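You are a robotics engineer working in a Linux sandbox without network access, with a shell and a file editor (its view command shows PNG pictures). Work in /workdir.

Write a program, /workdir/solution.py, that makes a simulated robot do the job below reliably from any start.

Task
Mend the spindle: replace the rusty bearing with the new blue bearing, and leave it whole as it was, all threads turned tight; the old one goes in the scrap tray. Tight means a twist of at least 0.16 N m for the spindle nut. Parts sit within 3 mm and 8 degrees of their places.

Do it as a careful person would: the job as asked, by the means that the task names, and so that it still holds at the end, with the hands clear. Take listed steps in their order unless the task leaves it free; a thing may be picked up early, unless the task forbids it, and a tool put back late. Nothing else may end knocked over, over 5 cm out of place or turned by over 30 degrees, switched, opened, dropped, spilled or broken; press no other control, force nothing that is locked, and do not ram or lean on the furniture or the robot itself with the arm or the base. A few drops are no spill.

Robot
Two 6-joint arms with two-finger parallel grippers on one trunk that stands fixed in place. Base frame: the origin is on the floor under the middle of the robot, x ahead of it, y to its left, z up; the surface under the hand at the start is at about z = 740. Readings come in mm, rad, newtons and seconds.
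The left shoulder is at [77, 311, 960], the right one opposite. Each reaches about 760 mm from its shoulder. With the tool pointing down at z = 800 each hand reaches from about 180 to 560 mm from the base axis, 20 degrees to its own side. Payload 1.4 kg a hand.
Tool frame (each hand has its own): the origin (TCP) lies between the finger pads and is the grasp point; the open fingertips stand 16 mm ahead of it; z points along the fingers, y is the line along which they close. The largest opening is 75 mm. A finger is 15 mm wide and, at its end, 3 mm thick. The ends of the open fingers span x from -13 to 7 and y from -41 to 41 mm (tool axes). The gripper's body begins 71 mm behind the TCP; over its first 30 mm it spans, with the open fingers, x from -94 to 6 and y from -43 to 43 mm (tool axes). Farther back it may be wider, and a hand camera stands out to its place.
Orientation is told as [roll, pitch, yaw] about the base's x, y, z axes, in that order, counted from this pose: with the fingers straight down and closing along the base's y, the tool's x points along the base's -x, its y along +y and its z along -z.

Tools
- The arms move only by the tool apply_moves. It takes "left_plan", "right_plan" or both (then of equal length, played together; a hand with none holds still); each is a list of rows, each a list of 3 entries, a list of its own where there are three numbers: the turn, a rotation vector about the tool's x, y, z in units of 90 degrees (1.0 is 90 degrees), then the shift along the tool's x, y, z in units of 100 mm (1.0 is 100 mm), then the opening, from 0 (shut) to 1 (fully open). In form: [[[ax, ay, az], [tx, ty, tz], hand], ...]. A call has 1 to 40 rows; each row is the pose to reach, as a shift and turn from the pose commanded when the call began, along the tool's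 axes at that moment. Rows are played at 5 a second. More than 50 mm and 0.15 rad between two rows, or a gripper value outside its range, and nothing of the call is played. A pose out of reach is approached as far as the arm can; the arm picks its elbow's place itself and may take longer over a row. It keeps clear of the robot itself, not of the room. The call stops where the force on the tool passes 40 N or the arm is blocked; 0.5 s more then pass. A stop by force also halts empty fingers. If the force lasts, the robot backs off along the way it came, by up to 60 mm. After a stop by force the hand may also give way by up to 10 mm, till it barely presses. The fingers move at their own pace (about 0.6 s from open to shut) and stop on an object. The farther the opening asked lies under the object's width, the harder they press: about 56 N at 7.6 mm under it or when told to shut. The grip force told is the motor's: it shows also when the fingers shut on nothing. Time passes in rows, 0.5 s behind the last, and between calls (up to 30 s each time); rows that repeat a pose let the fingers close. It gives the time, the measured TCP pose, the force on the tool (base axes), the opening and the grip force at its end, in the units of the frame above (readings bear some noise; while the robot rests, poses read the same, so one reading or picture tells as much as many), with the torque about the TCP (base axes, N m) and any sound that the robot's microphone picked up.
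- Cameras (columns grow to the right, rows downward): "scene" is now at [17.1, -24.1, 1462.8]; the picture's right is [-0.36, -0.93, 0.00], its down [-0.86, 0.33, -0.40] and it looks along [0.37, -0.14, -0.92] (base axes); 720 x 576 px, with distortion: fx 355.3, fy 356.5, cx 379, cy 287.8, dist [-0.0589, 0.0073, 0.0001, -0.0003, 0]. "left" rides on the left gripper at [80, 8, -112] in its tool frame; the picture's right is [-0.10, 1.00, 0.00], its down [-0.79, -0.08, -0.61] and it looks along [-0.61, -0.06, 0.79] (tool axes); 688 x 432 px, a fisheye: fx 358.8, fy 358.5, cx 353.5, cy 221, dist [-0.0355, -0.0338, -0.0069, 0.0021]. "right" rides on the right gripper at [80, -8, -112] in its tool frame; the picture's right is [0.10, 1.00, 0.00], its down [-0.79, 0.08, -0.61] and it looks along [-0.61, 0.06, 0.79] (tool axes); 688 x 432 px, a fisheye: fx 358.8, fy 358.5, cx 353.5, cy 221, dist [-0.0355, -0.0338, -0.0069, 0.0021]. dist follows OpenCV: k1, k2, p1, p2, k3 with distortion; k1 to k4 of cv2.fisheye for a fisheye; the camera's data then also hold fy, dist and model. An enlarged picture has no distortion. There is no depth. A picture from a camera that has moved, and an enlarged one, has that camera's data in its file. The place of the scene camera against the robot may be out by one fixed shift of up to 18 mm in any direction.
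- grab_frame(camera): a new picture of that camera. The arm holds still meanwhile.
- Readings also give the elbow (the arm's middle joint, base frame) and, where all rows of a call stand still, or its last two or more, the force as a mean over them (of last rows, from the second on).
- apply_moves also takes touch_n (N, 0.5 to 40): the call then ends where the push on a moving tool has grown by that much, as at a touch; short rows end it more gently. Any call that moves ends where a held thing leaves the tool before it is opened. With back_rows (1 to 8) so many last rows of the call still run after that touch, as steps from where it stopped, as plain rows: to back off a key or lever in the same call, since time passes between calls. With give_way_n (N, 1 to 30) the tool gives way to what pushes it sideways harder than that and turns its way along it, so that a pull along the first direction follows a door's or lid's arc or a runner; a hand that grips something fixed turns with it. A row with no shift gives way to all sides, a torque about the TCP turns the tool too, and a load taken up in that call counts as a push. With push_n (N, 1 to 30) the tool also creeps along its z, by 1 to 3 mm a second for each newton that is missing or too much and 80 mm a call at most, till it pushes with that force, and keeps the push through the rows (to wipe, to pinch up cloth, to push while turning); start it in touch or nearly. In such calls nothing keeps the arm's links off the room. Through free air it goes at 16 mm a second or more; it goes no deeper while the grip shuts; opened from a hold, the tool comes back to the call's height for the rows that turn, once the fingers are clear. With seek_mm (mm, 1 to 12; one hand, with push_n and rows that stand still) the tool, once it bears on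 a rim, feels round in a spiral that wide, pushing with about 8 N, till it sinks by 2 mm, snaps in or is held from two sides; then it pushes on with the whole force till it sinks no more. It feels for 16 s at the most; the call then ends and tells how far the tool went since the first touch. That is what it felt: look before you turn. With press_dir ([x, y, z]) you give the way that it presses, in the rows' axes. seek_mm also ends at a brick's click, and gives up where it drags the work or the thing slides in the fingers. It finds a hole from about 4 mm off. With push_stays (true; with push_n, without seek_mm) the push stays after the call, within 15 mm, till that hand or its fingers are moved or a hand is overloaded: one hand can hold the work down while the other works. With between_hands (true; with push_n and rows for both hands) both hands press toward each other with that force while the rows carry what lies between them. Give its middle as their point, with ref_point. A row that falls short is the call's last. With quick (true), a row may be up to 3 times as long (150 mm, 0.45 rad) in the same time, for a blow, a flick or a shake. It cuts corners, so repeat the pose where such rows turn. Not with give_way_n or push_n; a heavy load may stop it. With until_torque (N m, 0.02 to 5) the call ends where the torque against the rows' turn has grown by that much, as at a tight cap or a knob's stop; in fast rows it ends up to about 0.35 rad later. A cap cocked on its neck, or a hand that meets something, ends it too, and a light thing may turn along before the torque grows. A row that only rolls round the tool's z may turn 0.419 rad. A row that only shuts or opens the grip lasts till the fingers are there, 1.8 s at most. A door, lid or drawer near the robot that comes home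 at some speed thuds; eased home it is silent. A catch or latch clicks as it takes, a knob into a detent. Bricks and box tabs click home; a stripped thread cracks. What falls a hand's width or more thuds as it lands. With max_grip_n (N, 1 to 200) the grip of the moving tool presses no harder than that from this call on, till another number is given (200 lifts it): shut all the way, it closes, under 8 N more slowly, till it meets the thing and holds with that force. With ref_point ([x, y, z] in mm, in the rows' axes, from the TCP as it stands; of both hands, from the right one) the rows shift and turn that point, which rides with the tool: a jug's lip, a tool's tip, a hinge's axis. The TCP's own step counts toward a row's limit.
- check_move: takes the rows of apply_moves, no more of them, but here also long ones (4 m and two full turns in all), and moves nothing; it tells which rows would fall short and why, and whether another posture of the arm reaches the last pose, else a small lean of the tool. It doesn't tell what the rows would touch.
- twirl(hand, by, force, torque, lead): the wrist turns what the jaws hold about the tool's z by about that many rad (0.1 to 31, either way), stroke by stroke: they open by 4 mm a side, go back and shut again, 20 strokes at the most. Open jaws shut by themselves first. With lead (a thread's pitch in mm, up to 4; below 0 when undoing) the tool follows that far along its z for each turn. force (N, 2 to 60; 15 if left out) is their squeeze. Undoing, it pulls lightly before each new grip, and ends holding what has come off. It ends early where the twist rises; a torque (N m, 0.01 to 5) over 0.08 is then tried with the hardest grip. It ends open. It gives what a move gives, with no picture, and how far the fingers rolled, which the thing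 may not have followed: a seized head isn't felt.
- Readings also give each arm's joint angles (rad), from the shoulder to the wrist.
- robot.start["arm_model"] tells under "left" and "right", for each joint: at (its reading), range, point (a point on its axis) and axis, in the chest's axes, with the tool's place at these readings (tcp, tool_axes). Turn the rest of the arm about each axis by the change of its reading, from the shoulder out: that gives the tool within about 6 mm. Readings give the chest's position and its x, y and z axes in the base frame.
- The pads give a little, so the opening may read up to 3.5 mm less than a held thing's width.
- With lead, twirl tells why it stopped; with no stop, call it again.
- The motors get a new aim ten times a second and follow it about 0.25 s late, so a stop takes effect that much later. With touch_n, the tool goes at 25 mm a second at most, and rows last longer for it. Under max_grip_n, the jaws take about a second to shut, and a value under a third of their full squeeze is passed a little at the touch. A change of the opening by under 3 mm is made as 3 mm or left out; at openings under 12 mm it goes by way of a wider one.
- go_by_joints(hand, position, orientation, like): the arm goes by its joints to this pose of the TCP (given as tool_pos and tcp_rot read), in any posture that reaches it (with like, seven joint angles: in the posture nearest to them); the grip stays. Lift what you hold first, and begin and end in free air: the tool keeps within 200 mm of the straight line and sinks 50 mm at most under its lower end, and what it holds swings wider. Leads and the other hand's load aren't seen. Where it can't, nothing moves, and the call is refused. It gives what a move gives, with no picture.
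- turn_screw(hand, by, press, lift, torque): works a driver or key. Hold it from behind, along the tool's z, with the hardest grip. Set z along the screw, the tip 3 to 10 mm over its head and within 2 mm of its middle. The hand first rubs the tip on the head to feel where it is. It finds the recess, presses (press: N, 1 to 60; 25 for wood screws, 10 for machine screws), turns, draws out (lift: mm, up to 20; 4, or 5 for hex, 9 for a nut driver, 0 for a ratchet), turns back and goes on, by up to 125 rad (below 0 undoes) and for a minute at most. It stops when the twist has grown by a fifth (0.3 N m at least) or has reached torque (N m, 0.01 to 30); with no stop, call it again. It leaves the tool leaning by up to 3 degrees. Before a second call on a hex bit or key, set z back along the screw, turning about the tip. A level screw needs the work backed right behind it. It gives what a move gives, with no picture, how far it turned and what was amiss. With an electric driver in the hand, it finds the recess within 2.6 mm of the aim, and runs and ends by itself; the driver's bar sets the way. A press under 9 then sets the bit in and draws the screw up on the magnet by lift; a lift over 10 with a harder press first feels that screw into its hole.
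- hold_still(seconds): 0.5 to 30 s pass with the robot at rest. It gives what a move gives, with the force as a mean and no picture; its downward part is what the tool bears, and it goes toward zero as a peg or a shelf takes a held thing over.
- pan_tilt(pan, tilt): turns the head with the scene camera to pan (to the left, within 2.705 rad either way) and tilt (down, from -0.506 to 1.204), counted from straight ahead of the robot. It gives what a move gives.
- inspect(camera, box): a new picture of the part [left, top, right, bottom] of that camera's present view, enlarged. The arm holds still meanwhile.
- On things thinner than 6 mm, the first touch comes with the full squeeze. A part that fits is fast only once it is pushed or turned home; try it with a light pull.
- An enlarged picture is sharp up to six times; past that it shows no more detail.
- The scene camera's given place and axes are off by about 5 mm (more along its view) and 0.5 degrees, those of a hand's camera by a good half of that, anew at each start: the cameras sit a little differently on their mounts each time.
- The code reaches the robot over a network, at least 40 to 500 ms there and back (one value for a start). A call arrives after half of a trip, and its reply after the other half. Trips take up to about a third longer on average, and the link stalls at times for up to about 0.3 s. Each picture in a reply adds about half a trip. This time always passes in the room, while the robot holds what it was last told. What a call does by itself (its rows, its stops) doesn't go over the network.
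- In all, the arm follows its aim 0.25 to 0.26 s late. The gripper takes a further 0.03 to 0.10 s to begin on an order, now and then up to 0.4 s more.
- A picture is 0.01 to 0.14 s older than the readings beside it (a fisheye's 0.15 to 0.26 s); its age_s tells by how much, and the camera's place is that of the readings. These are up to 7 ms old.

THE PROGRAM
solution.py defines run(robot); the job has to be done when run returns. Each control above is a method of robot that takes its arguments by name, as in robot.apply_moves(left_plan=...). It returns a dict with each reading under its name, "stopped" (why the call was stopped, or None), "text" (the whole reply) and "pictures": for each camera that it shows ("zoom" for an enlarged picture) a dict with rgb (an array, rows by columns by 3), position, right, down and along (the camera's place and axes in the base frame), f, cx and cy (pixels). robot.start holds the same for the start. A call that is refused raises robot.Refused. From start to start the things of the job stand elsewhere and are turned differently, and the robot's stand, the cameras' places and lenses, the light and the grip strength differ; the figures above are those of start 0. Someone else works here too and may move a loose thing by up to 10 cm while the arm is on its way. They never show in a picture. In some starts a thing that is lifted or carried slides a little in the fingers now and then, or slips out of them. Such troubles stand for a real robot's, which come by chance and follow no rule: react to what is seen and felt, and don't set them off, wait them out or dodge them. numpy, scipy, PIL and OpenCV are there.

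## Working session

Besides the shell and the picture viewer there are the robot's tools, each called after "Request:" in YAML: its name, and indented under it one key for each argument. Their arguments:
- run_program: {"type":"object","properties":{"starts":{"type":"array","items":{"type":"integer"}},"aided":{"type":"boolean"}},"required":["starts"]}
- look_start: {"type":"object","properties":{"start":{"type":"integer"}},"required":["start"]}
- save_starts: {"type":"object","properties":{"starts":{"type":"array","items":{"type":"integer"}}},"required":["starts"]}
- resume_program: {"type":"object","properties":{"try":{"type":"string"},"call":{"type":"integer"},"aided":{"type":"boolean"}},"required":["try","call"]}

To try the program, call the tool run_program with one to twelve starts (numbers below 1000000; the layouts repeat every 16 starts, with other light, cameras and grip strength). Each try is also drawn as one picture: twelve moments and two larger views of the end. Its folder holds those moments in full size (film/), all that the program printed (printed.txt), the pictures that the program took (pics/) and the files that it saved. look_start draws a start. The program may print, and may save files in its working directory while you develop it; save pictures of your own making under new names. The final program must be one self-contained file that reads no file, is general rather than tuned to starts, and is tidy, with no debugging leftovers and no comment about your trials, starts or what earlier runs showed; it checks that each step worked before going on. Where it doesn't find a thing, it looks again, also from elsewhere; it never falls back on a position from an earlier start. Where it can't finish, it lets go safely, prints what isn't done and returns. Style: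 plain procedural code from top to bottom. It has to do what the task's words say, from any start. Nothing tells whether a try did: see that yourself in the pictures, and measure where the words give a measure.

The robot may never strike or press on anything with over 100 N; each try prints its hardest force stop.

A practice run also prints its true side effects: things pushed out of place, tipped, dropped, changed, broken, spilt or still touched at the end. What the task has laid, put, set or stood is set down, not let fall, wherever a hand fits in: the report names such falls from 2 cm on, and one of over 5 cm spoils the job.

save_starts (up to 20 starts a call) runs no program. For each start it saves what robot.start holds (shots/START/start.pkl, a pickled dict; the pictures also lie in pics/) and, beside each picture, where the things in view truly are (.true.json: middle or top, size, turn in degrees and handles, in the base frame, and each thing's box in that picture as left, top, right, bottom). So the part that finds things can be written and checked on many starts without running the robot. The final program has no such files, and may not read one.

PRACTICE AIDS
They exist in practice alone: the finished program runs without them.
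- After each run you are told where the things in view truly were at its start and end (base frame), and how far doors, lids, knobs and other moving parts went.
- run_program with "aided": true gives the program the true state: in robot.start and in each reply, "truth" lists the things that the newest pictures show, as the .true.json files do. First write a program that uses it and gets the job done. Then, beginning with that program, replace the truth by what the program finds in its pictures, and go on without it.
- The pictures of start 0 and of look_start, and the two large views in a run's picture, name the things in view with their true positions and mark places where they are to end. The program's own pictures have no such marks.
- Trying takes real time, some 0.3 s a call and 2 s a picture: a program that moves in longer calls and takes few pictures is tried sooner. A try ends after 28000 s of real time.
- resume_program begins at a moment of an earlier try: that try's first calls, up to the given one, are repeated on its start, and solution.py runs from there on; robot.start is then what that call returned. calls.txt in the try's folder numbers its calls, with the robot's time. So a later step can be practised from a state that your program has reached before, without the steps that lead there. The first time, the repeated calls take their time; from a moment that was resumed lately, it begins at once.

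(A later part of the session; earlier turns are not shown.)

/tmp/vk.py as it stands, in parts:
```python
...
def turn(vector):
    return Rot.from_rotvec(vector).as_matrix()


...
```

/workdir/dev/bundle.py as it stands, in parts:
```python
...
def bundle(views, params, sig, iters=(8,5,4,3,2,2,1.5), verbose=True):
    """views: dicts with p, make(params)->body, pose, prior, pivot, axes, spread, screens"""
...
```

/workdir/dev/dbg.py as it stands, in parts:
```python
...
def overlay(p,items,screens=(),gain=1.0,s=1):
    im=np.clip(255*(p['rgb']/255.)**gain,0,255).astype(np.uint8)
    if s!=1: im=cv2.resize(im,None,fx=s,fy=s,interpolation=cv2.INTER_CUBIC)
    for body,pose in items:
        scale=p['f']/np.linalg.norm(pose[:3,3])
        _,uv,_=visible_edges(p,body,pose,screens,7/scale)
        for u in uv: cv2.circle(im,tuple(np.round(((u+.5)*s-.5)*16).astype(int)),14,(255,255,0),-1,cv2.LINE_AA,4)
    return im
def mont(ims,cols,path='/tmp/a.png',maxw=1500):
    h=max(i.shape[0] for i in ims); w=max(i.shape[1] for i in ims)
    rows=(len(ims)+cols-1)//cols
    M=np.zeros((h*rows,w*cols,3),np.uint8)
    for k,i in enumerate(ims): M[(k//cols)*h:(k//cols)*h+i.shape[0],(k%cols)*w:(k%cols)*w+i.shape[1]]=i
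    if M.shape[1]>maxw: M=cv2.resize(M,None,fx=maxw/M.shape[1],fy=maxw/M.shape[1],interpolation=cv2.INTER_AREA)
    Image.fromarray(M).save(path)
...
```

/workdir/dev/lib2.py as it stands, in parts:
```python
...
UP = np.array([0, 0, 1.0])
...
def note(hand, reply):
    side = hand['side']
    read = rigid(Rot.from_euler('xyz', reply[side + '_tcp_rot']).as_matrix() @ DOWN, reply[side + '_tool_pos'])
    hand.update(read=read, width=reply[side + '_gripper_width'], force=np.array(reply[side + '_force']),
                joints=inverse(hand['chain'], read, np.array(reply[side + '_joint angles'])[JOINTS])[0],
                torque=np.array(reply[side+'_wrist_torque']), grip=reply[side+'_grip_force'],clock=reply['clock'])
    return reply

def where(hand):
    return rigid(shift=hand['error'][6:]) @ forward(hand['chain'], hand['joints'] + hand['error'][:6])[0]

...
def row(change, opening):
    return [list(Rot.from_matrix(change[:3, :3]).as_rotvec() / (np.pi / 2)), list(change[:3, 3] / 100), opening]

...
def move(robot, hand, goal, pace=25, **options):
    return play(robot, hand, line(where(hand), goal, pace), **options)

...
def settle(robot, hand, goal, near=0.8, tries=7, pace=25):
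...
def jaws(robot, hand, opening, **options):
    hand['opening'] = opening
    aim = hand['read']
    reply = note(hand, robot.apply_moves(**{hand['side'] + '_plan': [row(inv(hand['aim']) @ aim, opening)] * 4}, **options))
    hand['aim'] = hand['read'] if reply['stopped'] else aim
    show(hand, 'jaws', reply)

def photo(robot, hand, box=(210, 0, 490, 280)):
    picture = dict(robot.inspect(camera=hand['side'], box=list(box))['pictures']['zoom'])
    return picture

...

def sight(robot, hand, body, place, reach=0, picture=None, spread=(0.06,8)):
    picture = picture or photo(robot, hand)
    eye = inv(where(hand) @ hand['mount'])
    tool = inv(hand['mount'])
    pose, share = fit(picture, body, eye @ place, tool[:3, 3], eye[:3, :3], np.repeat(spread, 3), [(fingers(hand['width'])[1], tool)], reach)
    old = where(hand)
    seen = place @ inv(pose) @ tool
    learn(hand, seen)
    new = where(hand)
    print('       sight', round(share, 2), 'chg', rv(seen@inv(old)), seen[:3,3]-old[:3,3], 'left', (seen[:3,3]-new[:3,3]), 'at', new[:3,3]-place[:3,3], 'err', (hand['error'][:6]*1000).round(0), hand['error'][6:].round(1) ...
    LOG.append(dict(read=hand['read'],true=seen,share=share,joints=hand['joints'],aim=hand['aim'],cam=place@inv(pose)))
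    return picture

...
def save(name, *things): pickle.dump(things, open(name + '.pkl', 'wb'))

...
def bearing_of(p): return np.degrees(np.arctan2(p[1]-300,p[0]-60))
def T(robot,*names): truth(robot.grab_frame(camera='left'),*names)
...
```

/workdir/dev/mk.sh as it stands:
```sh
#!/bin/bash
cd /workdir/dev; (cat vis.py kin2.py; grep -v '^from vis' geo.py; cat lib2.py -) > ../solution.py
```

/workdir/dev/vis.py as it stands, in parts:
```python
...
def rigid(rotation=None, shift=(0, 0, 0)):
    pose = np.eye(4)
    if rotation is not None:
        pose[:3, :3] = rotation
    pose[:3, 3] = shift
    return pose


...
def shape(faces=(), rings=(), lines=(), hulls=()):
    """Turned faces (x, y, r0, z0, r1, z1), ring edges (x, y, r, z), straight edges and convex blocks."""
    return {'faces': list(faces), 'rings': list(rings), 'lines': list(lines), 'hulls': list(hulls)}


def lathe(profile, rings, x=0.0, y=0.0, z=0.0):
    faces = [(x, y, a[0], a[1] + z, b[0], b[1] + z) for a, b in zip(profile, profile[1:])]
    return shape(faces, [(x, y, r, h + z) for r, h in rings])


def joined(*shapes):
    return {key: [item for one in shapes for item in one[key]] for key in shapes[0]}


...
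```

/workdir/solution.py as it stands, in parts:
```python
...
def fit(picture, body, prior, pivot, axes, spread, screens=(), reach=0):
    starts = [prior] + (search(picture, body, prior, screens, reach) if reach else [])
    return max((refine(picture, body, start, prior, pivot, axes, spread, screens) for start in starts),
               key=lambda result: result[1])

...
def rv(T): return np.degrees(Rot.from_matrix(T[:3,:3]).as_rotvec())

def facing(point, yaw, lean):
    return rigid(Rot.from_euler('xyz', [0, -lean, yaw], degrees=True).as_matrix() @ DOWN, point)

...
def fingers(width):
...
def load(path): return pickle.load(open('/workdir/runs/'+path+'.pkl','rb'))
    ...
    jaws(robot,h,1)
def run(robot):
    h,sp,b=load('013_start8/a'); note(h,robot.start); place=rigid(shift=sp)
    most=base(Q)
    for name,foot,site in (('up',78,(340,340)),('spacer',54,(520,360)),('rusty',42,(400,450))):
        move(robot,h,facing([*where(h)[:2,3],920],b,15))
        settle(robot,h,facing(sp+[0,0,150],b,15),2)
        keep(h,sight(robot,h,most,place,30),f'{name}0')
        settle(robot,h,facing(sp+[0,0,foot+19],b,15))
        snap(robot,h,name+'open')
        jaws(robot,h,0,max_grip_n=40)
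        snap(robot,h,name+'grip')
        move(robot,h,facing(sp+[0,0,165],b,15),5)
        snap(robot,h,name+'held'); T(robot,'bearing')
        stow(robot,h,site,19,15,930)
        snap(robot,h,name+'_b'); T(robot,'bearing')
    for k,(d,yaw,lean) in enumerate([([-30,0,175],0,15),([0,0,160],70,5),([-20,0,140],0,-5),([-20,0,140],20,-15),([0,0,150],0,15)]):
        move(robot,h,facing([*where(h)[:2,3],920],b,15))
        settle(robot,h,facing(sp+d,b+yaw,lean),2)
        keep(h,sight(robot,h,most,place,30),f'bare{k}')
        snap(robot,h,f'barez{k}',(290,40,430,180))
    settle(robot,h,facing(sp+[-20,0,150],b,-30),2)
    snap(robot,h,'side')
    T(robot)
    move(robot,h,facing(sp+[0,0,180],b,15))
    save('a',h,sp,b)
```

View /tmp/a.png

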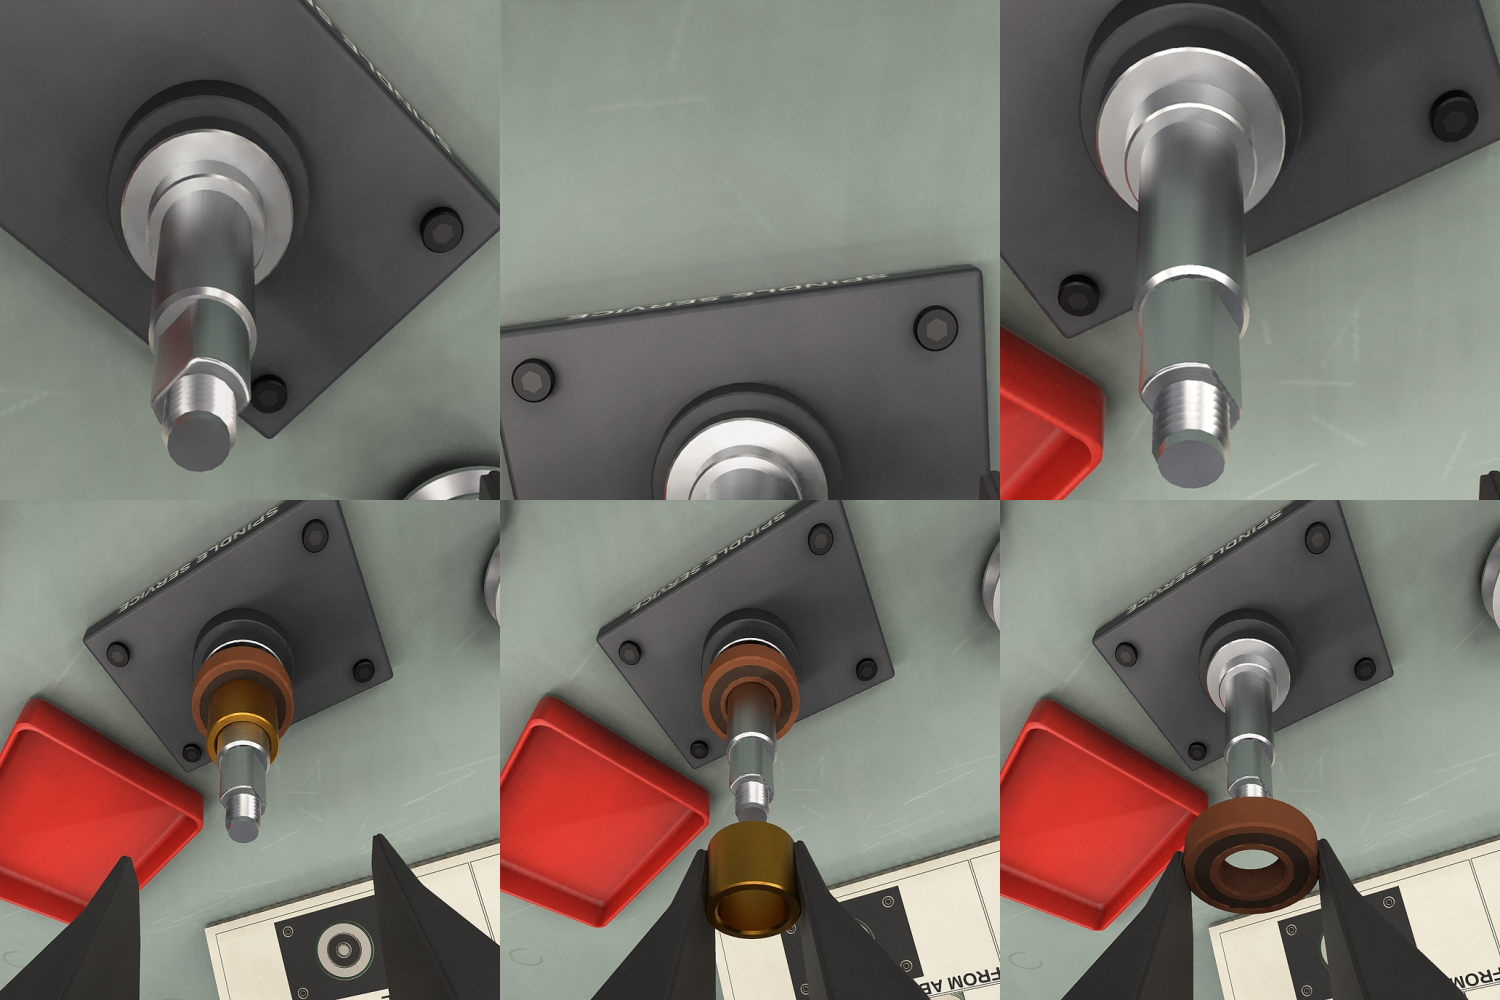

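```bash
cd /workdir/dev; cat > geo.py <<'E'
from vis import *
Q=dict(a=41.45,b=59.7,h=11.35,h0=.4,bx=30,by=48,br=5.05,bh=15.6,cr=22.7,ch=24.4,sr=18.85,sh=33.1,tr=12.8,th=41.7,
       jr=10,jh=89,jr1=9,jh1=90,kr=8.8,kw=6.5,kh=111,mr=6,mh=122.5,mr1=4.8,mh1=124,
       hr=26.95,hz0=40.35,hz1=94.1,hr1=26.2,hz2=95.1,hi=17.5,
       pr=25,pz0=96.9,pz1=98.9,pz2=111,pz3=113.05,pg=19,phub=13,qr=9.2,qw=6.9,
       nr=15.9,nz0=114.2,nz1=126.8,nr1=15,nz2=127.0,nh=6.3,
       Br=21,Bo=18.5,Bi=13,Bb=10.5,Bz0=.4,Bz1=11.6,Bz2=12,Sr=14,Sb=10.8,Sz0=.4,Sz1=23.6,Sz2=24)
def plate(q):
    a,b,h,h0=q['a'],q['b'],q['h'],q['h0']
    c=[(-1,-1),(1,-1),(1,1),(-1,1)]
    L=[]
    for i in range(4):
        u=np.array(c[i])*(a,b); v=np.array(c[i-1])*(a,b); d=(v-u)/np.linalg.norm(v-u)*2.5
        L+=[((*(u+d),z),(*(v-d),z)) for z in (h0,h)]
        L+=[((*u,2),(*u,10))]
    return shape(lines=L,hulls=[ConvexHull([(x*(a-.05),y*(b-.05),z) for x,y in c for z in (h0+.05,h-.05)]).equations])
def keyed(r,w,z):
    a=np.arcsin(w/r); t=np.r_[np.linspace(-a,a,5),np.linspace(np.pi-a,np.pi+a,5)]
    return np.c_[r*np.cos(t),r*np.sin(t),z+0*t]
def loop(P): return [(P[i-1],P[i]) for i in range(len(P))]
def base(q):
    bolts=[lathe([(q['br'],12),(q['br'],q['bh']),(0,q['bh'])],[(q['br'],12),(q['br']-.2,q['bh'])],x*q['bx'],y*q['by']) for x in(-1,1) for y in(-1,1)]
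    col=lathe([(q['cr'],12),(q['cr'],q['ch']),(q['sr'],q['ch']),(q['sr'],q['sh']),(q['tr'],q['sh']),(q['tr'],q['th']),(q['jr'],q['th']),(q['jr'],q['jh']),(q['jr1'],q['jh1']),(0,q['jh1'])],
       [(q['cr'],12),(q['cr'],q['ch']),(q['sr'],q['ch']),(q['sr'],q['sh']),(q['tr'],q['th']),(q['jr'],q['jh']),(q['jr1'],q['jh1'])])
    top=keyed(q['kr'],q['kw'],q['kh']); low=keyed(q['kr'],q['kw'],q['jh1'])
    key=shape(lines=loop(top)+[(low[i],top[i]) for i in (0,4,5,9)],hulls=[ConvexHull(np.vstack([top,low])*[.99,.99,.9995]).equations])
    tip=lathe([(q['mr'],q['kh']),(q['mr'],q['mh']),(q['mr1'],q['mh1']),(0,q['mh1'])],[(q['mr1'],q['mh1'])])
    return joined(plate(q),*bolts,col,key,tip)
def housing(q,z=0):
    return lathe([(21.3,90),(21.3,q['hz0']),(q['hr'],q['hz0']),(q['hr'],q['hz1']),(q['hr1'],q['hz2']),(q['hi'],q['hz2']),(q['hi'],90)],[(q['hr']-.1,q['hz0']),(q['hr'],q['hz1']),(q['hr1'],q['hz2']),(q['hi'],q['hz2'])],z=z)
def pulley(q,z=0):
    r=q['pr']
    return joined(lathe([(0,90),(q['phub'],90),(q['phub'],q['pz0']),(r,q['pz0']),(r,q['pz1']),(q['pg'],102),(q['pg'],108),(r,q['pz2']),(r,q['pz3']),(8,q['pz3'])],[(r,q['pz0']),(r,q['pz1']),(r,q['pz2']),(r,q['pz3'])],z=z),
       shape(lines=loop(keyed(q['qr'],q['qw'],q['pz3']+z))))
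def nut(q,z=0):
    return lathe([(q['nh'],q['nz2']),(q['nh'],q['nz0']),(q['nr'],q['nz0']),(q['nr'],q['nz1']),(q['nr1'],q['nz2']),(q['nh'],q['nz2'])],[(q['nr'],q['nz0']),(q['nr'],q['nz1']),(q['nh'],q['nz2'])],z=z)
def bearing(q,z=0):
    return lathe([(q['Bb'],q['Bz2']),(q['Bb'],0),(q['Br'],0),(q['Br'],q['Bz1']),(q['Br']-.4,q['Bz2']),(q['Bb'],q['Bz2'])],[(q['Br'],q['Bz0']),(q['Br'],q['Bz1']),(q['Bo'],q['Bz2']),(q['Bi'],q['Bz2']),(q['Bb'],q['Bz2']),(q['Bb'],0)],z=z)
def spacer(q,z=0):
    return lathe([(q['Sb'],q['Sz2']),(q['Sb'],0),(q['Sr'],0),(q['Sr'],q['Sz1']),(q['Sr']-.4,q['Sz2']),(q['Sb'],q['Sz2'])],[(q['Sr'],q['Sz0']),(q['Sr'],q['Sz1']),(q['Sb'],q['Sz2'])],z=z)
def stage(q,n):
    return joined(base(q),*[bearing(q,42),spacer(q,54),bearing(q,78),housing(q),pulley(q),nut(q)][:n])
def whole(q): return stage(q,6)
E
cat > /tmp/b1.py <<'E'
import sys,pickle; sys.path.insert(0,'/workdir/dev')
from bundle import *
from geo import *
ns={}; exec(open('/workdir/solution.py').read().split('def run(')[0],ns); fingers=ns['fingers']
inv=np.linalg.inv
place=rigid(shift=[430,150,740])
def view(path,make,place=place):
    p,cam,mount,w=pickle.load(open(f'/workdir/runs/{path}.pkl','rb'))
    eye=inv(cam); tool=inv(mount)
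    return dict(p=p,make=make,pose=eye@place,prior=eye@place,pivot=tool[:3,3],axes=eye[:3,:3],spread=np.repeat([.02,3.],3),screens=[(fingers(w)[1],tool)])
V=[]
for k in range(5):
    V.append(view(f'014_start8/v_bare{k}',lambda q:stage(q,0)))
    V.append(view(f'014_start8/v_barez{k}',lambda q:stage(q,0))); V[-1]['same']=len(V)-2
for t,n in (('014_start8/v_rusty0',1),('014_start8/v_spacer0',2),('013_start8/v_in0',3),('013_start8/v_in1',3),('013_start8/v_in2',3),('013_start8/v_hou0',4),('013_start8/v_hou1',4),('013_start8/v_pul0',5),('013_start8/v_pul1',5)):
    V.append(view(t,lambda q,n=n:stage(q,n)))
sig={k:.7 for k in 'cr ch sr sh tr th jr jh jr1 jh1 kr kw kh mr mr1 mh1 hi Bo Bi Bb Sb qr qw'.split()}
sig.update({k:.2 for k in 'a b h hr hz1 hr1 hz2 pr pz3 Br Bz1 Sr Sz1 bh'.split()})
q=bundle(V,Q,sig,iters=(8,6,4,3,2,2))
pickle.dump(q,open('/tmp/q.pkl','wb'))
mont([overlay(V[i]['p'],[(V[i]['make'](q),V[i]['pose'])],V[i]['screens']) for i in (3,9,11,13,15,17)],3)
E
time python3 /tmp/b1.py
```

```text
shares [0.77 0.74 0.72 0.69 0.77 0.69 0.76 0.51 0.67 0.71 0.78 0.79 0.77 0.75 0.68 0.79 0.79 0.79 0.78]
cr=22.95(0.03), ch=23.51(0.11), sr=18.93(0.03), sh=32.43(0.12), tr=13.01(0.04), th=41.70(0.16), jr=9.88(0.03), jh=88.34(0.16), jr1=8.88(0.06), jh1=89.43(0.18), kr=8.34(0.04), kw=6.31(0.05), kh=110.86(0.17), mr=5.88(0.05), mr1=4.95(0.05), mh1=124.37(0.16), hi=17.43(0.14), Bo=17.80(0.08), Bi=12.83(0.09), Bb=10.93(0.11), Sb=11.06(0.20), qr=8.91(0.21), qw=6.83(0.26), a=41.46(0.03), b=59.81(0.04), h=11.14(0.09), hr=26.88(0.06), hz1=94.11(0.15), hr1=26.19(0.09), hz2=95.14(0.14), pr=24.94(0.08), pz3=113.04(0.16), Br=20.97(0.06), Bz1=11.37(0.16), Sr=14.02(0.10), Sz1=23.57(0.18), bh=15.55(0.11)
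real	0m11.273s
user	0m20.283s
sys	0m0.287s
```

View /tmp/a.png

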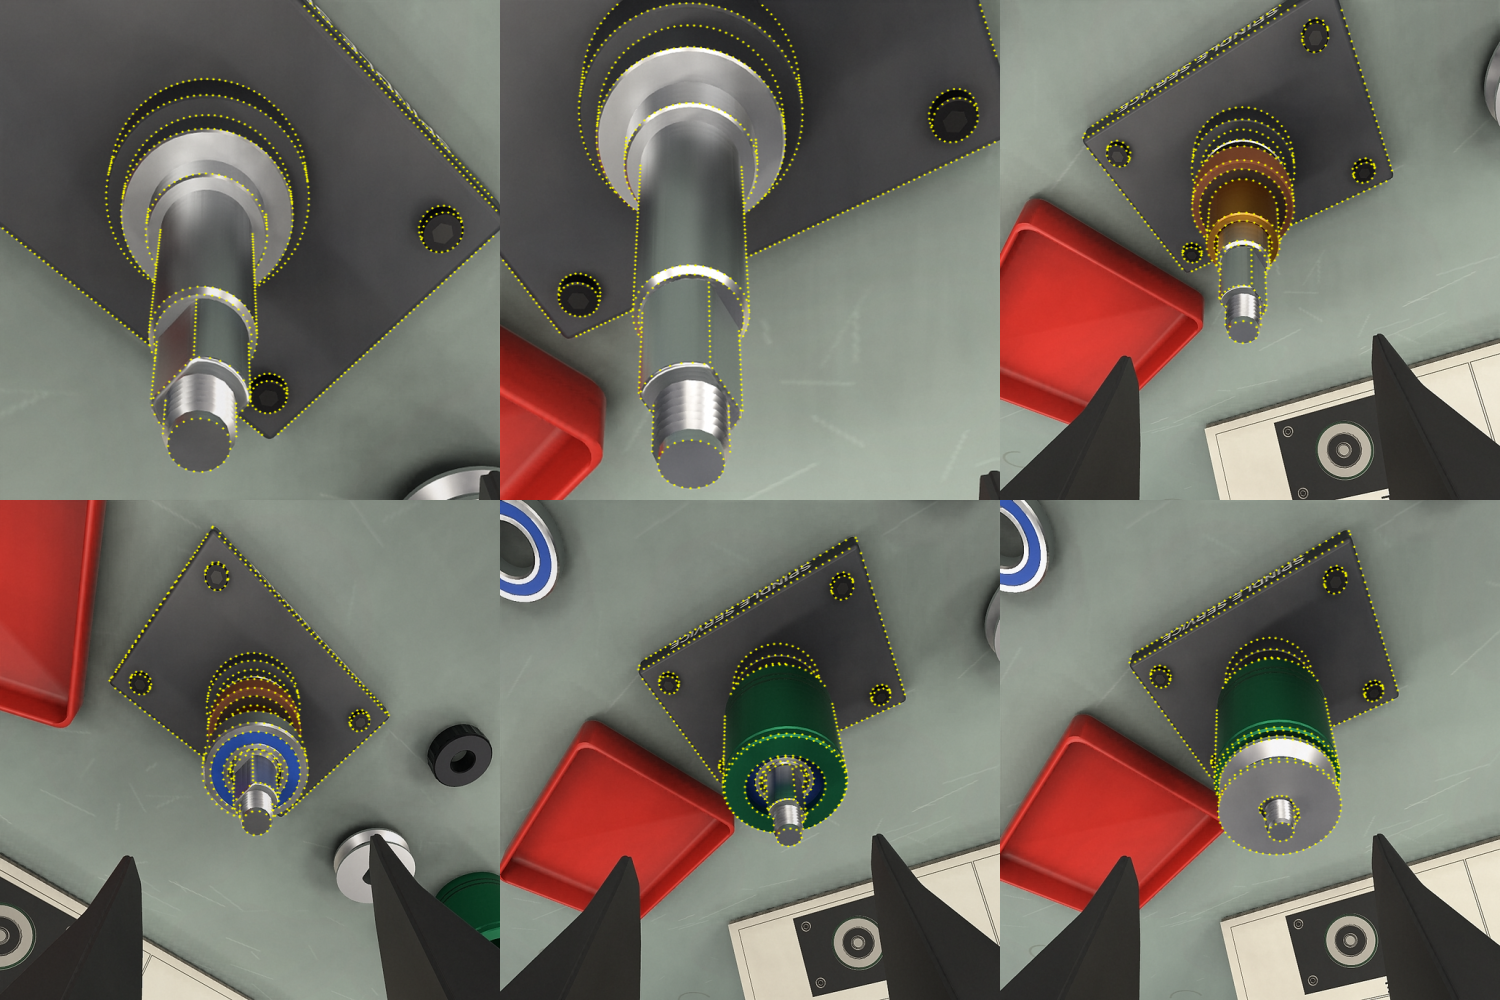

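```bash
cd /workdir/dev; cat >> geo.py <<'E'
Q.update(cr=22.95,ch=23.5,sr=18.93,sh=32.4,tr=13,th=41.7,jr=9.9,jh=88.35,jr1=8.9,jh1=89.4,kr=8.35,kw=6.3,kh=110.9,mr=5.9,mr1=4.95,mh1=124.3,hi=17.45,Bo=17.8,Bi=12.85,Bb=10.9,Sb=11,qr=8.9,qw=6.85,b=59.8,h=11.2,Bz1=11.4)
E
cat > /tmp/b2.py <<'E'
import sys,pickle; sys.path.insert(0,'/workdir/dev')
from bundle import *
from geo import *
ns={}; exec(open('/workdir/solution.py').read().split('def run(')[0],ns); fingers=ns['fingers']; facing=ns['facing']
inv=np.linalg.inv
V=[]
def held(path,make,height,lean,yaw=0):
    p,cam,mount,w=pickle.load(open(f'/workdir/runs/{path}.pkl','rb'))
    tool=inv(mount); prior=tool@inv(facing([0,0,height],yaw,lean))
    v=dict(p=p,make=make,pose=prior,prior=prior,pivot=tool[:3,3],axes=tool[:3,:3],spread=np.array([.03,.08,.03,3,2,3.]),screens=[(fingers(w)[1],tool)])
    v['pose'],sh=fit(p,make(Q),prior,v['pivot'],v['axes'],v['spread'],v['screens'],30)
    d=mount@v['pose']@facing([0,0,height],yaw,lean); print(path,round(sh,2),d[:3,3],rv(d))
    V.append(v)
held('012_start8/v_nutoff',lambda q:nut(q,-114),15,11)
held('013_start8/v_pulheld',lambda q:pulley(q,-90),23.5,11,-22)
held('013_start8/v_houheld185',lambda q:housing(q,-40),45,15)
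held('014_start8/v_upheld',bearing,18,15)
held('014_start8/v_spacerheld',spacer,19,15)
held('014_start8/v_rustyheld',bearing,19,15)
sig={k:.5 for k in 'Bo Bi Bb Sb qr qw hi nh nz0 nz1 pz0 pz1 pz2 Bz0 Bz1 Sz0 Sz1 hz0 hr1'.split()}
q=bundle(V,Q,sig,iters=(6,4,3,2,2))
ims=[]
for v in V:
    ims.append(overlay(v['p'],[(v['make'](q),v['pose'])],v['screens'],gain=.7)[250:688,120:558])
mont(ims,3)
E
time python3 /tmp/b2.py
```

```text
012_start8/v_nutoff 0.8 [ 0.17  0.   -0.85] [ 0.14 -0.69 -0.03]
013_start8/v_pulheld 0.82 [0.38 0.02 0.17] [ 0.11 -0.31 -0.02]
013_start8/v_houheld185 0.8 [2.03 0.03 0.66] [-0.05  0.26  0.01]
014_start8/v_upheld 0.78 [-1.13 -0.12  0.78] [-0.26 -0.07  0.07]
014_start8/v_spacerheld 0.78 [-2.41 -0.08 -0.73] [-0.27  0.04  0.07]
014_start8/v_rustyheld 0.68 [-1.53 -0.02  1.57] [ 0.19 -0.35 -0.05]
shares [0.81 0.81 0.81 0.82 0.8  0.72]
Bo=17.67(0.12), Bi=12.83(0.11), Bb=11.01(0.11), Sb=11.01(0.17), qr=8.91(0.18), qw=6.78(0.18), hi=17.62(0.11), nh=6.34(0.21), nz0=114.26(0.36), nz1=126.88(0.26), pz0=96.91(0.26), pz1=98.93(0.24), pz2=110.98(0.22), Bz0=0.80(0.23), Bz1=11.22(0.21), Sz0=0.48(0.40), Sz1=23.51(0.27), hz0=40.45(0.34), hr1=26.22(0.11)
real	0m2.631s
user	0m2.890s
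sys	0m0.176s
```

View /tmp/a.png

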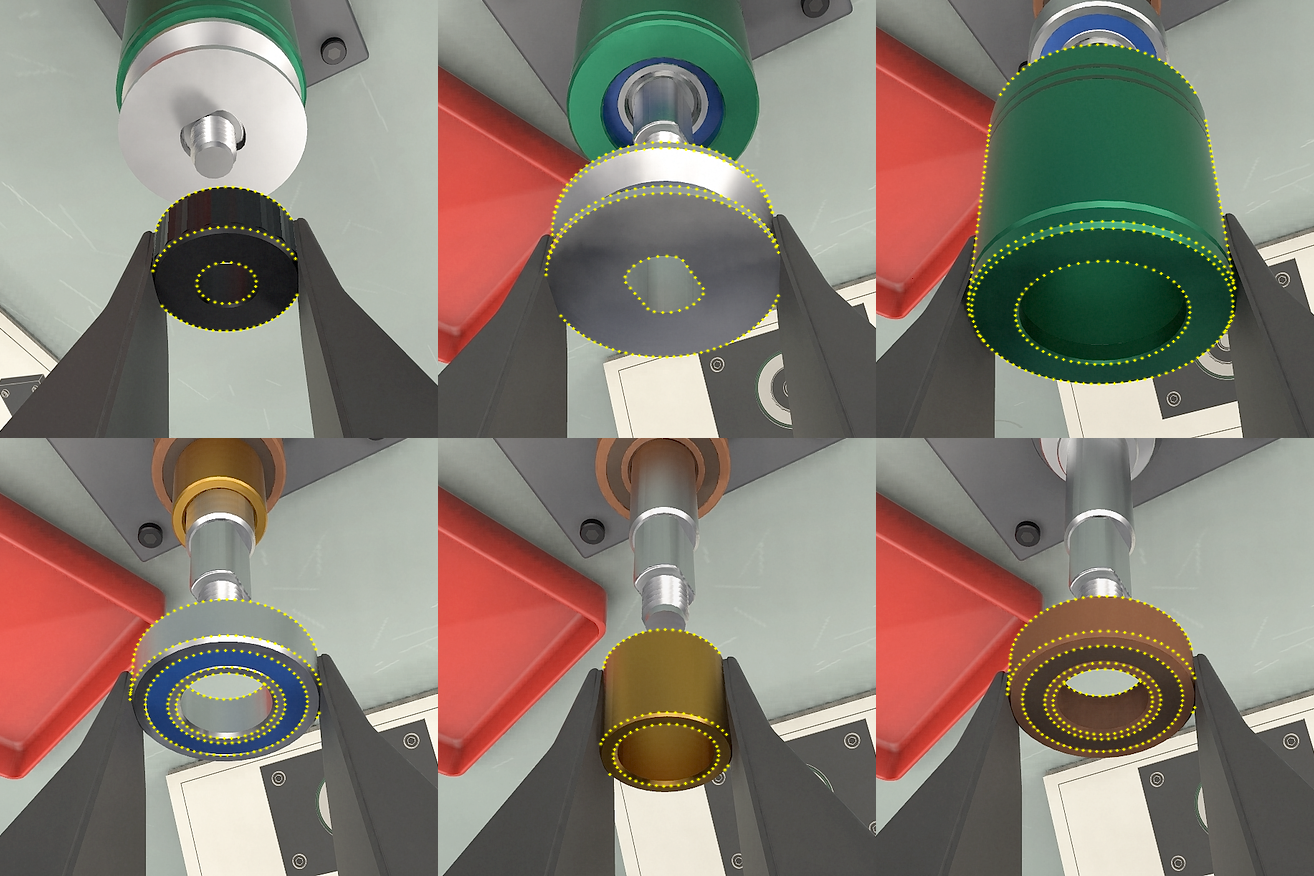

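```bash
cd /workdir/dev; tail -8 ../runs/014_start8/calls.txt; echo "Q.update(Bo=17.7,Bb=11,hi=17.6,Bz0=.8,Bz1=11.2,qw=6.8)" >> geo.py; python3 - <<'E'
s=open('lib2.py').read()
s=s.replace("""    aim = hand['read']
    reply = note(hand, robot.apply_moves(**{hand['side'] + '_plan': [row(inv(hand['aim']) @ aim, opening)] * 4}, **options))
""","""    aim = hand['read']
    reply = note(hand, robot.apply_moves(**{hand['side'] + '_plan': [row(inv(hand['aim']) @ aim, o) for o in (before, opening, opening)]}, **options))
""").replace("""    hand['opening'] = opening
    aim =""","""    before, hand['opening'] = hand['opening'], opening
    aim =""")
s=s.replace("def sight(robot, hand, body, place, reach=0, picture=None, spread=(0.06,8)):","def sight(robot, hand, body, place, reach=0, picture=None, spread=(0.06,8), screens=()):")
s=s.replace("[(fingers(hand['width'])[1], tool)], reach)\n    old","[(fingers(hand['width'])[1], tool), *screens], reach)\n    old")
s+='''
PARTS=dict(nut=dict(body=nut(Q,-114),d=32,grip=19),pulley=dict(body=pulley(Q,-90),d=50,grip=23.5),housing=dict(body=housing(Q,-40),d=54,grip=45),
   bearing=dict(body=bearing(Q),d=42,grip=18.7),spacer=dict(body=spacer(Q),d=28,grip=20))
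def locate(robot,h,part,guess,reach,spread=(0.02,15)):
    p=photo(robot,h); cam=where(h)@h['mount']; eye=inv(cam)
    prior=eye@guess
    pose,share=fit(p,part['body'],prior,prior[:3,3],eye[:3,:3],np.array([spread[0]]*2+[0.15]+[spread[1]]*2+[4]),[(fingers(h['width'])[1],inv(h['mount']))],reach)
    w=cam@pose; print('       locate',round(share,2),w[:3,3],rv(w))
    return w
def in_hand(robot,h,part,p=None,reach=0):
    p=p or photo(robot,h); tool=inv(h['mount'])
    pose,share=fit(p,part['body'],tool@h['held'],tool[:3,3],tool[:3,:3],np.array([.03,.08,.03,3,2,3.]),[(fingers(h['width'])[1],tool)],reach)
    new=h['mount']@pose; d=inv(h['held'])@new; h['held']=new
    print('       in hand',round(share,2),d[:3,3],rv(d))
    return p,pose
def yaw_of(T): return np.degrees(np.arctan2(T[1,0],T[0,0]))
def pick(robot,h,part,xy,yaw0=0,yaw=None,lean=15):
    y=bearing_of(xy) if yaw is None else yaw
    move(robot,h,facing([*where(h)[:2,3],930],bearing_of(where(h)[:2,3]),lean))
    move(robot,h,facing([*xy,930],y,lean))
    move(robot,h,facing([*xy,740+part['grip']+45],y,lean))
    w=locate(robot,h,part,rigid(turn(UP*np.radians(yaw0)),[*xy,740]),60)
    settle(robot,h,facing(w[:3,3]+UP*(part['grip']+6),y,lean),1.5)
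    w=locate(robot,h,part,w,0,(0.02,3))
    settle(robot,h,facing(w[:3,3]+UP*part['grip'],y,lean))
    h['held']=inv(where(h))@w
    h['held'][1,3]=0
    jaws(robot,h,0,max_grip_n=40)
    move(robot,h,facing([*w[:2,3],935],y,lean))
    in_hand(robot,h,part,reach=20)
def hold_at(h,foot,yaw,lean=15):
    "tool pose that puts the held part upright at foot"
    t=facing([0,0,0],yaw,lean); ax=(t@h['held'])[:3,2]
    t=rigid(turn(np.cross(ax,UP)))@t
    return rigid(shift=np.array(foot)-(t@h['held'])[:3,3])@t
def foot(h,sp):
    w=where(h)@h['held']; print('       foot',w[:3,3]-sp,np.degrees(w[:2,2]),round(yaw_of(w),1)); return w[:3,3]-sp
def aim_over(robot,h,part,n,sp,z,yaw,lean=15):
    settle(robot,h,hold_at(h,sp+[0,0,z],yaw,lean),1.5)
    p,pose=in_hand(robot,h,part)
    sight(robot,h,stage(Q,n),rigid(shift=sp),picture=p,screens=[(part['body'],pose)],spread=(.02,3),reach=15)
'''
open('lib2.py','w').write(s)
E
./mk.sh <<'E'
def run(robot):
    h,sp,b=load('013_start8/a'); note(h,robot.start); h['aim']=h['read']; place=rigid(shift=sp)
    move(robot,h,facing(sp+[0,0,165],b,15))
    sight(robot,h,stage(Q,0),place,30)
    part=PARTS['bearing']
    pick(robot,h,part,(319,76))
    move(robot,h,hold_at(h,sp+[0,0,160],b))
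    aim_over(robot,h,part,0,sp,135,b)
    save('a',h,sp,b)
    for d in ([0,0],[2,0],[-2,0],[0,2],[0,-3],[3.5,0],[-3.5,0]):
        print('--- offset',d)
        settle(robot,h,hold_at(h,sp+[0,0,130],b),1.0)
        settle(robot,h,hold_at(h,sp+[0,0,97],b),1.0,pace=6); foot(h,sp)
        move(robot,h,hold_at(h,sp+[*d,72],b),3); foot(h,sp)
        move(robot,h,hold_at(h,sp+[*d,30],b),5,touch_n=8); foot(h,sp)
        in_hand(robot,h,part); T(robot,'blue')
        move(robot,h,hold_at(h,sp+[0,0,135],b),6); foot(h,sp)
E
```

```text
301 509.7 s apply_moves
302 509.9 s inspect
303 510.5 s inspect
304 512.7 s apply_moves
305 513.8 s apply_moves
306 514.9 s apply_moves
307 515.1 s inspect
308 515.7 s inspect
```

Request:
resume_program:
  try: "runs/014_start8"
  call: 306
  aided: true

```text
start 8: the program ran to its end; ended at 658 s after 104 calls; force stops 0; side effects: spindle front bearing is still touched; picture: runs/015_start8/film.png
truly, at the start (base frame, mm): blue bearing middle [319.0, 76.0, 746.0], turned 3.0 degrees; spindle housing middle [430.0, 150.0, 807.0], turned -90.0 degrees; belt pulley middle [430.0, 150.0, 841.0], turned -90.0 degrees; spindle nut middle [430.0, 150.0, 861.0], turned -90.0 degrees; scrap tray top [477.0, -2.0, 744.0], turned 113.0 degrees; scrap tray middle [477.0, -2.0, 753.0], turned 113.0 degrees
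truly, at the end (base frame, mm): blue bearing middle [428.0, 151.0, 875.0], turned 23.0 degrees; bearing spacer middle [515.0, 362.0, 752.0], turned -66.0 degrees; blue bearing middle [338.0, 342.0, 746.0], turned -58.0 degrees; spindle housing middle [435.0, 369.0, 767.0], turned -57.0 degrees; belt pulley middle [457.0, 279.0, 751.0], turned -71.0 degrees; spindle nut middle [377.0, 259.0, 747.0], turned -176.0 degrees; rusty bearing middle [399.0, 452.0, 746.0], turned -44.0 degrees; scrap tray top [477.0, -2.0, 744.0], turned 113.0 degrees; scrap tray middle [477.0, -2.0, 753.0], turned 113.0 degrees; spindle leaflet middle [721.0, 216.0, 873.0], turned -92.0 degrees
2 -0.02  0.1 ] [-0.21 -0.18 -0.  ]
       truth blue bearing [430.0, 150.0, 788.0] 23.0 0 [42.0, 42.0, 12.0] [782.0, 794.0]
       truth blue bearing [338.0, 342.0, 746.0] -58.0 0 [42.0, 42.0, 12.0] [740.0, 752.0]
 626.1 move    [430.4 149.5 888.5] [  0.2 -16.  -22.1] F [-4.  2. -4.] T [-0.02 -0.1   0.05] w 40.7 34.9 
       foot [ -3.17   1.01 129.15] [ 0.95 -0.14] 18.8
--- offset [3.5, 0]
 627.0 settle  [433.5 148.8 890.8] [  0.3 -16.9 -22.3] F [-0.  0. -3.] T [-0.02  0.03  0.04] w 40.7 35.8 [3.2, 0.9]
 631.6 settle  [432.6 149.1 858.2] [  0.3 -16.9 -22.1] F [-1. -0. -3.] T [-0.05 -0.06  0.04] w 40.7 35.3 [7.7, 9.2, 3.6, 1.3]
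       foot [-0.7   0.46 98.75] [0.12 0.1 ] 18.9
 634.3 move    [433.8 148.9 839.8] [  0.3 -16.8 -22.5] F [-2. -0.  6.] T [0.1  0.1  0.06] w 40.7 35.9 
       foot [ 0.51  0.36 80.32] [0.24 0.06] 18.5
 637.2 move    [434.4 148.4 799.5] [  0.  -16.7 -22.2] F [-2. -0.  9.] T [ 0.16  0.13 -0.05] w 40.7 35.2 
       foot [ 0.97 -0.29 40.03] [0.44 0.26] 18.7
       in hand 0.61 [-0.02 -0.    0.65] [-0.28 -0.36 -0.  ]
       truth blue bearing [430.0, 150.0, 788.0] 22.0 1 [42.0, 42.0, 12.0] [782.0, 794.0]
       truth blue bearing [338.0, 342.0, 746.0] -58.0 0 [42.0, 42.0, 12.0] [740.0, 752.0]
 641.9 move    [430.9 148.1 887.1] [  0.1 -15.9 -22.2] F [-1. -1. -5.] T [-0.08 -0.04 -0.01] w 40.7 35.9 
       foot [ -2.74  -0.4  128.34] [0.72 0.04] 18.7
--- offset [-3.5, 0]
 644.6 settle  [432.7 149.4 888. ] [  0.5 -16.6 -22.1] F [-0.  0. -1.] T [ 0.03 -0.04 -0.01] w 40.7 35.1 [2.8, 1.6, 4.3, 1.2]
 648.3 settle  [433.  149.  854.2] [  0.5 -16.3 -22.1] F [ 1.  0. -2.] T [0.06 0.01 0.03] w 40.7 36.1 [1.6, 1.4, 1.1]
       foot [-0.49  0.47 95.45] [ 0.22 -0.1 ] 18.8
 650.6 move    [432.7 146.9 830.5] [  0.3 -17.3 -22.1] F [1. 0. 1.] T [-0.02  0.1   0.  ] w 40.7 35.3 
       foot [-0.49 -1.81 71.7 ] [-0.7  0.4] 18.9
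 653.4 move    [433.3 146.7 800.5] [  0.3 -17.5 -22.4] F [-1.  0.  1.] T [ 0.03  0.05 -0.02] w 40.7 35.4 stopped in row 9 (left hand): the force on the tool changed by as much as was asked; the c
       foot [ 0.16 -1.96 41.64] [-0.84  0.48] 18.5
       in hand 0.63 [-0.11  0.11  0.19] [0.68 0.82 0.01]
       truth blue bearing [430.0, 150.0, 788.0] 23.0 0 [42.0, 42.0, 12.0] [782.0, 794.0]
       truth blue bearing [338.0, 342.0, 746.0] -58.0 0 [42.0, 42.0, 12.0] [740.0, 752.0]
 658.1 move    [431.8 149.7 887.6] [  0.5 -16.7 -22.1] F [ 2. -1. -2.] T [-0.07  0.   -0.03] w 40.7 35.1 
       foot [ -1.71   1.23 129.  ] [ 0.84 -0.32] 18.9
```

```bash
cd /workdir; cut -c1-140 runs/015_start8/printed.txt | grep -v "338.0" | head -72
```

```text
 515.4 move    [434.  151.3 904.1] [  0.3 -15.6 -22. ] F [-2.  1. -2.] T [-0.08 -0.03 -0.02] w 74.7 0.0 
       sight 0.77 chg [-0.26  0.15 -0.04] [0.77 0.28 0.23] left [0.07 0.03 0.01] at [  4.73   1.52 164.33] err [11. -8.  6. 27. 33. 17.] [ 7
 517.3 move    [437.9 150.5 927.3] [  0.1 -15.6 -21.8] F [-2.  0. -3.] T [-0.04 -0.05 -0.02] w 74.7 0.1 
 519.2 move    [323.3  77.1 924.7] [  0.7 -15.  -41.1] F [ 4. -2.  1.] T [ 0.    0.08 -0.06] w 74.7 0.1 
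 521.2 move    [322.6  76.4 797.6] [  0.3 -15.1 -40.8] F [-4.  3.  2.] T [ 0.01 -0.08 -0.01] w 74.7 0.1 
       locate 0.76 [318.04  74.76 737.98] [-0.02  0.17 -0.  ]
 526.4 settle  [316.2  75.4 762.2] [ -0.4 -14.8 -40.6] F [-2.  1. -1.] T [ 0.02 -0.05  0.01] w 74.7 0.0 [5.6, 4.1, 2.7, 2.4, 2.0]
       locate 0.85 [319.25  74.31 739.96] [-0.15  0.16  0.02]
 533.1 settle  [321.4  73.8 759.7] [  0.1 -15.5 -40.8] F [ 0.  0. -2.] T [0.04 0.03 0.06] w 74.7 0.0 [3.9, 8.6, 3.7, 1.5, 1.4, 3.8, 3.2]
 535.6 jaws    [324.2  74.8 759. ] [  0.5 -15.8 -41.1] F [-3.  2.  1.] T [-0.03  0.02  0.03] w 40.7 35.7 
 538.0 move    [321.2  76.2 927.8] [  0.3 -14.7 -41.4] F [-0.  1. -4.] T [-0.05 -0.07  0.01] w 40.7 35.8 
       in hand 0.86 [-1.42  1.19 -0.11] [0.18 0.36 0.  ]
 540.4 move    [433.  148.9 913.9] [  1.  -15.9 -22.6] F [-5.  1. -2.] T [-0.06 -0.05 -0.08] w 40.7 35.4 
 543.1 settle  [433.9 148.1 894.8] [  0.5 -15.8 -22.2] F [-3.  0. -2.] T [-0.03 -0.08  0.  ] w 40.7 34.9 [2.2, 1.9, 0.7]
       in hand 0.83 [-0.03  0.04  0.06] [ 0.04 -0.04  0.  ]
       sight 0.76 chg [-0.06  0.1  -0.08] [0.19 0.58 0.4 ] left [0.02 0.05 0.03] at [  4.07  -1.39 155.12] err [11. -8.  6. 27. 32. 16.] [ 7
--- offset [0, 0]
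 546.3 settle  [433.4 148.  889.4] [  0.2 -16.  -22.3] F [-2.  1. -0.] T [-0.02 -0.04 -0.01] w 40.7 35.7 [3.2, 4.6, 1.5, 0.6]
 551.8 settle  [433.9 149.5 858.4] [  0.3 -16.  -22.1] F [ 4. -2. -1.] T [ 0.03 -0.01  0.08] w 40.7 35.9 [2.8, 3.4, 2.5, 1.8, 1.4]
       foot [ 0.5   0.92 98.58] [-0.1   0.08] 18.9
 554.3 move    [433.8 146.8 827.6] [  0.2 -15.3 -22.2] F [ 1. -1.  1.] T [-0.06  0.11 -0.01] w 40.7 35.6 
       foot [ 0.19 -1.62 67.78] [ 0.57 -0.09] 18.7
 557.0 move    [433.7 146.9 801.9] [  0.2 -15.2 -22.2] F [ 4. -1. -1.] T [ 0.01  0.06 -0.07] w 40.7 35.4 stopped in row 8 (left hand): the f
       foot [ 0.02 -1.53 42.07] [ 0.72 -0.15] 18.7
       in hand 0.6 [-0.01 -0.05  0.04] [-0.25 -0.13 -0.  ]
       truth blue bearing [430.0, 150.0, 788.0] 22.0 0 [42.0, 42.0, 12.0] [782.0, 794.0]
 561.6 move    [433.5 152.6 889.9] [  1.4 -15.1 -22.5] F [-0.  1. -3.] T [-0.06 -0.01  0.02] w 40.7 35.2 
       foot [ -0.04   4.5  130.14] [ 0.18 -1.07] 18.8
--- offset [2, 0]
 564.3 settle  [433.3 148.4 891.6] [  0.6 -15.6 -22.2] F [ 7. -2. -0.] T [ 0.05  0.07 -0.01] w 40.7 35.8 [4.1, 4.0, 1.1]
 568.9 settle  [433.1 148.6 855.7] [  0.6 -15.5 -22.5] F [-2. -0. -1.] T [ 0.01 -0.02  0.  ] w 40.7 35.7 [2.6, 1.2, 1.4, 0.8]
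       foot [-0.39  0.19 95.94] [ 0.06 -0.18] 18.5
 571.4 move    [434.2 148.8 829.6] [  0.4 -15.5 -22.1] F [ 0. -1.  1.] T [-0.02  0.08 -0.01] w 40.7 35.9 
       foot [ 0.62  0.32 69.79] [0.21 0.05] 18.9
 573.9 move    [433.9 147.9 801.2] [  0.2 -15.5 -22.2] F [-0.  0.  1.] T [-0.04  0.02 -0.01] w 40.7 35.6 stopped in row 8 (left hand): the f
       foot [ 0.31 -0.63 41.45] [0.26 0.15] 18.7
       in hand 0.61 [-0.06  0.03  0.14] [0.07 0.13 0.  ]
       truth blue bearing [430.0, 150.0, 788.0] 22.0 0 [42.0, 42.0, 12.0] [782.0, 794.0]
 578.6 move    [431.8 149.2 889.7] [  0.6 -15.1 -22.4] F [ 0.  0. -4.] T [-0.08 -0.03 -0.03] w 40.7 35.4 
       foot [ -1.88   0.9  130.1 ] [ 0.57 -0.36] 18.7
--- offset [-2, 0]
 581.4 settle  [433.3 148.9 888.2] [  0.5 -15.7 -22.2] F [ 4. -1. -1.] T [ 0.03  0.   -0.01] w 40.7 35.4 [2.0, 2.3, 2.3, 1.0]
 583.4 settle  [432.8 148.9 855.7] [  0.6 -15.7 -22.2] F [ 0. -1.  2.] T [0.   0.09 0.01] w 40.7 34.8 [1.0]
       foot [-0.7   0.46 96.05] [ 0.03 -0.14] 18.8
 585.9 move    [432.8 146.3 831. ] [  0.2 -16.2 -22.3] F [1. 0. 2.] T [ 0.02  0.09 -0.03] w 40.7 35.8 
       foot [-0.62 -2.33 71.28] [-0.24  0.4 ] 18.6
 588.7 move    [433.7 147.6 801.4] [  0.5 -16.6 -22.1] F [-0.  0.  1.] T [ 0.    0.   -0.03] w 40.7 35.7 stopped in row 9 (left hand): the f
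       foot [ 0.43 -1.   41.7 ] [-0.7   0.35] 18.9
       in hand 0.62 [-0.08  0.07  0.12] [0.61 0.71 0.01]
       truth blue bearing [430.0, 150.0, 788.0] 22.0 0 [42.0, 42.0, 12.0] [782.0, 794.0]
 593.5 move    [431.3 149.5 888.4] [  0.5 -16.  -22.1] F [ 0. -0. -4.] T [-0.03 -0.04  0.  ] w 40.7 35.5 
       foot [ -2.23   1.05 128.83] [ 0.71 -0.22] 18.9
--- offset [0, 2]
 595.3 settle  [433.7 148.6 889.9] [  0.6 -17.1 -22.2] F [ 5. -2.  0.] T [-0.01  0.04  0.02] w 40.7 35.3 [2.5, 1.6, 0.6]
 599.0 settle  [432.5 149.2 856.1] [  0.5 -16.5 -22.3] F [-4.  1. -3.] T [-0.03 -0.06 -0.01] w 40.7 35.7 [2.2, 2.2, 1.1]
       foot [-0.87  0.65 96.49] [ 0.22 -0.07] 18.7
 601.5 move    [433.7 148.8 829.8] [  0.3 -16.9 -22.3] F [ 1. -1.  2.] T [0.05 0.06 0.03] w 40.7 36.0 
       foot [ 0.43  0.19 70.15] [-0.13  0.27] 18.6
 604.3 move    [433.6 147.8 801.4] [  0.2 -17.2 -22.3] F [-0. -0.  0.] T [0.02 0.04 0.04] w 40.7 36.1 stopped in row 9 (left hand): the forc
       foot [ 0.39 -0.91 41.77] [-0.3   0.46] 18.6
       in hand 0.62 [-0.04  0.06  0.06] [0.41 0.33 0.  ]
       truth blue bearing [430.0, 150.0, 788.0] 22.0 0 [42.0, 42.0, 12.0] [782.0, 794.0]
 609.0 move    [431.1 149.4 889. ] [  0.4 -16.5 -22.3] F [ 0.  0. -2.] T [-0.08 -0.02 -0.05] w 40.7 35.6 
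       foot [ -2.33   0.94 129.48] [ 0.69 -0.3 ] 18.6
--- offset [0, -3]
 611.7 settle  [432.8 149.2 888.8] [  0.7 -17.3 -22.2] F [-1. -0. -1.] T [-0.07 -0.02  0.07] w 40.7 34.9 [2.4, 2.0, 1.9, 0.9]
 616.3 settle  [432.9 149.  856.5] [  0.4 -17.  -22.1] F [-1.  1.  0.] T [-0.01  0.04 -0.05] w 40.7 35.6 [2.0, 2.3, 1.8, 0.6]
       foot [-0.39  0.4  96.96] [ 0.26 -0.12] 18.9
 618.9 move    [432.7 146.  829.5] [  0.6 -16.9 -22.2] F [ 0. -0.  1.] T [-0.04  0.08 -0.07] w 40.7 35.5 
       foot [-0.6  -2.53 69.95] [ 0.31 -0.27] 18.8
 621.3 move    [433.  146.8 801.4] [  0.6 -16.9 -21.9] F [-0. -0. -1.] T [ 0.04  0.02 -0.01] w 40.7 35.6 stopped in row 8 (left hand): the f
       foot [-0.29 -1.71 41.81] [ 0.26 -0.25] 19.1
```

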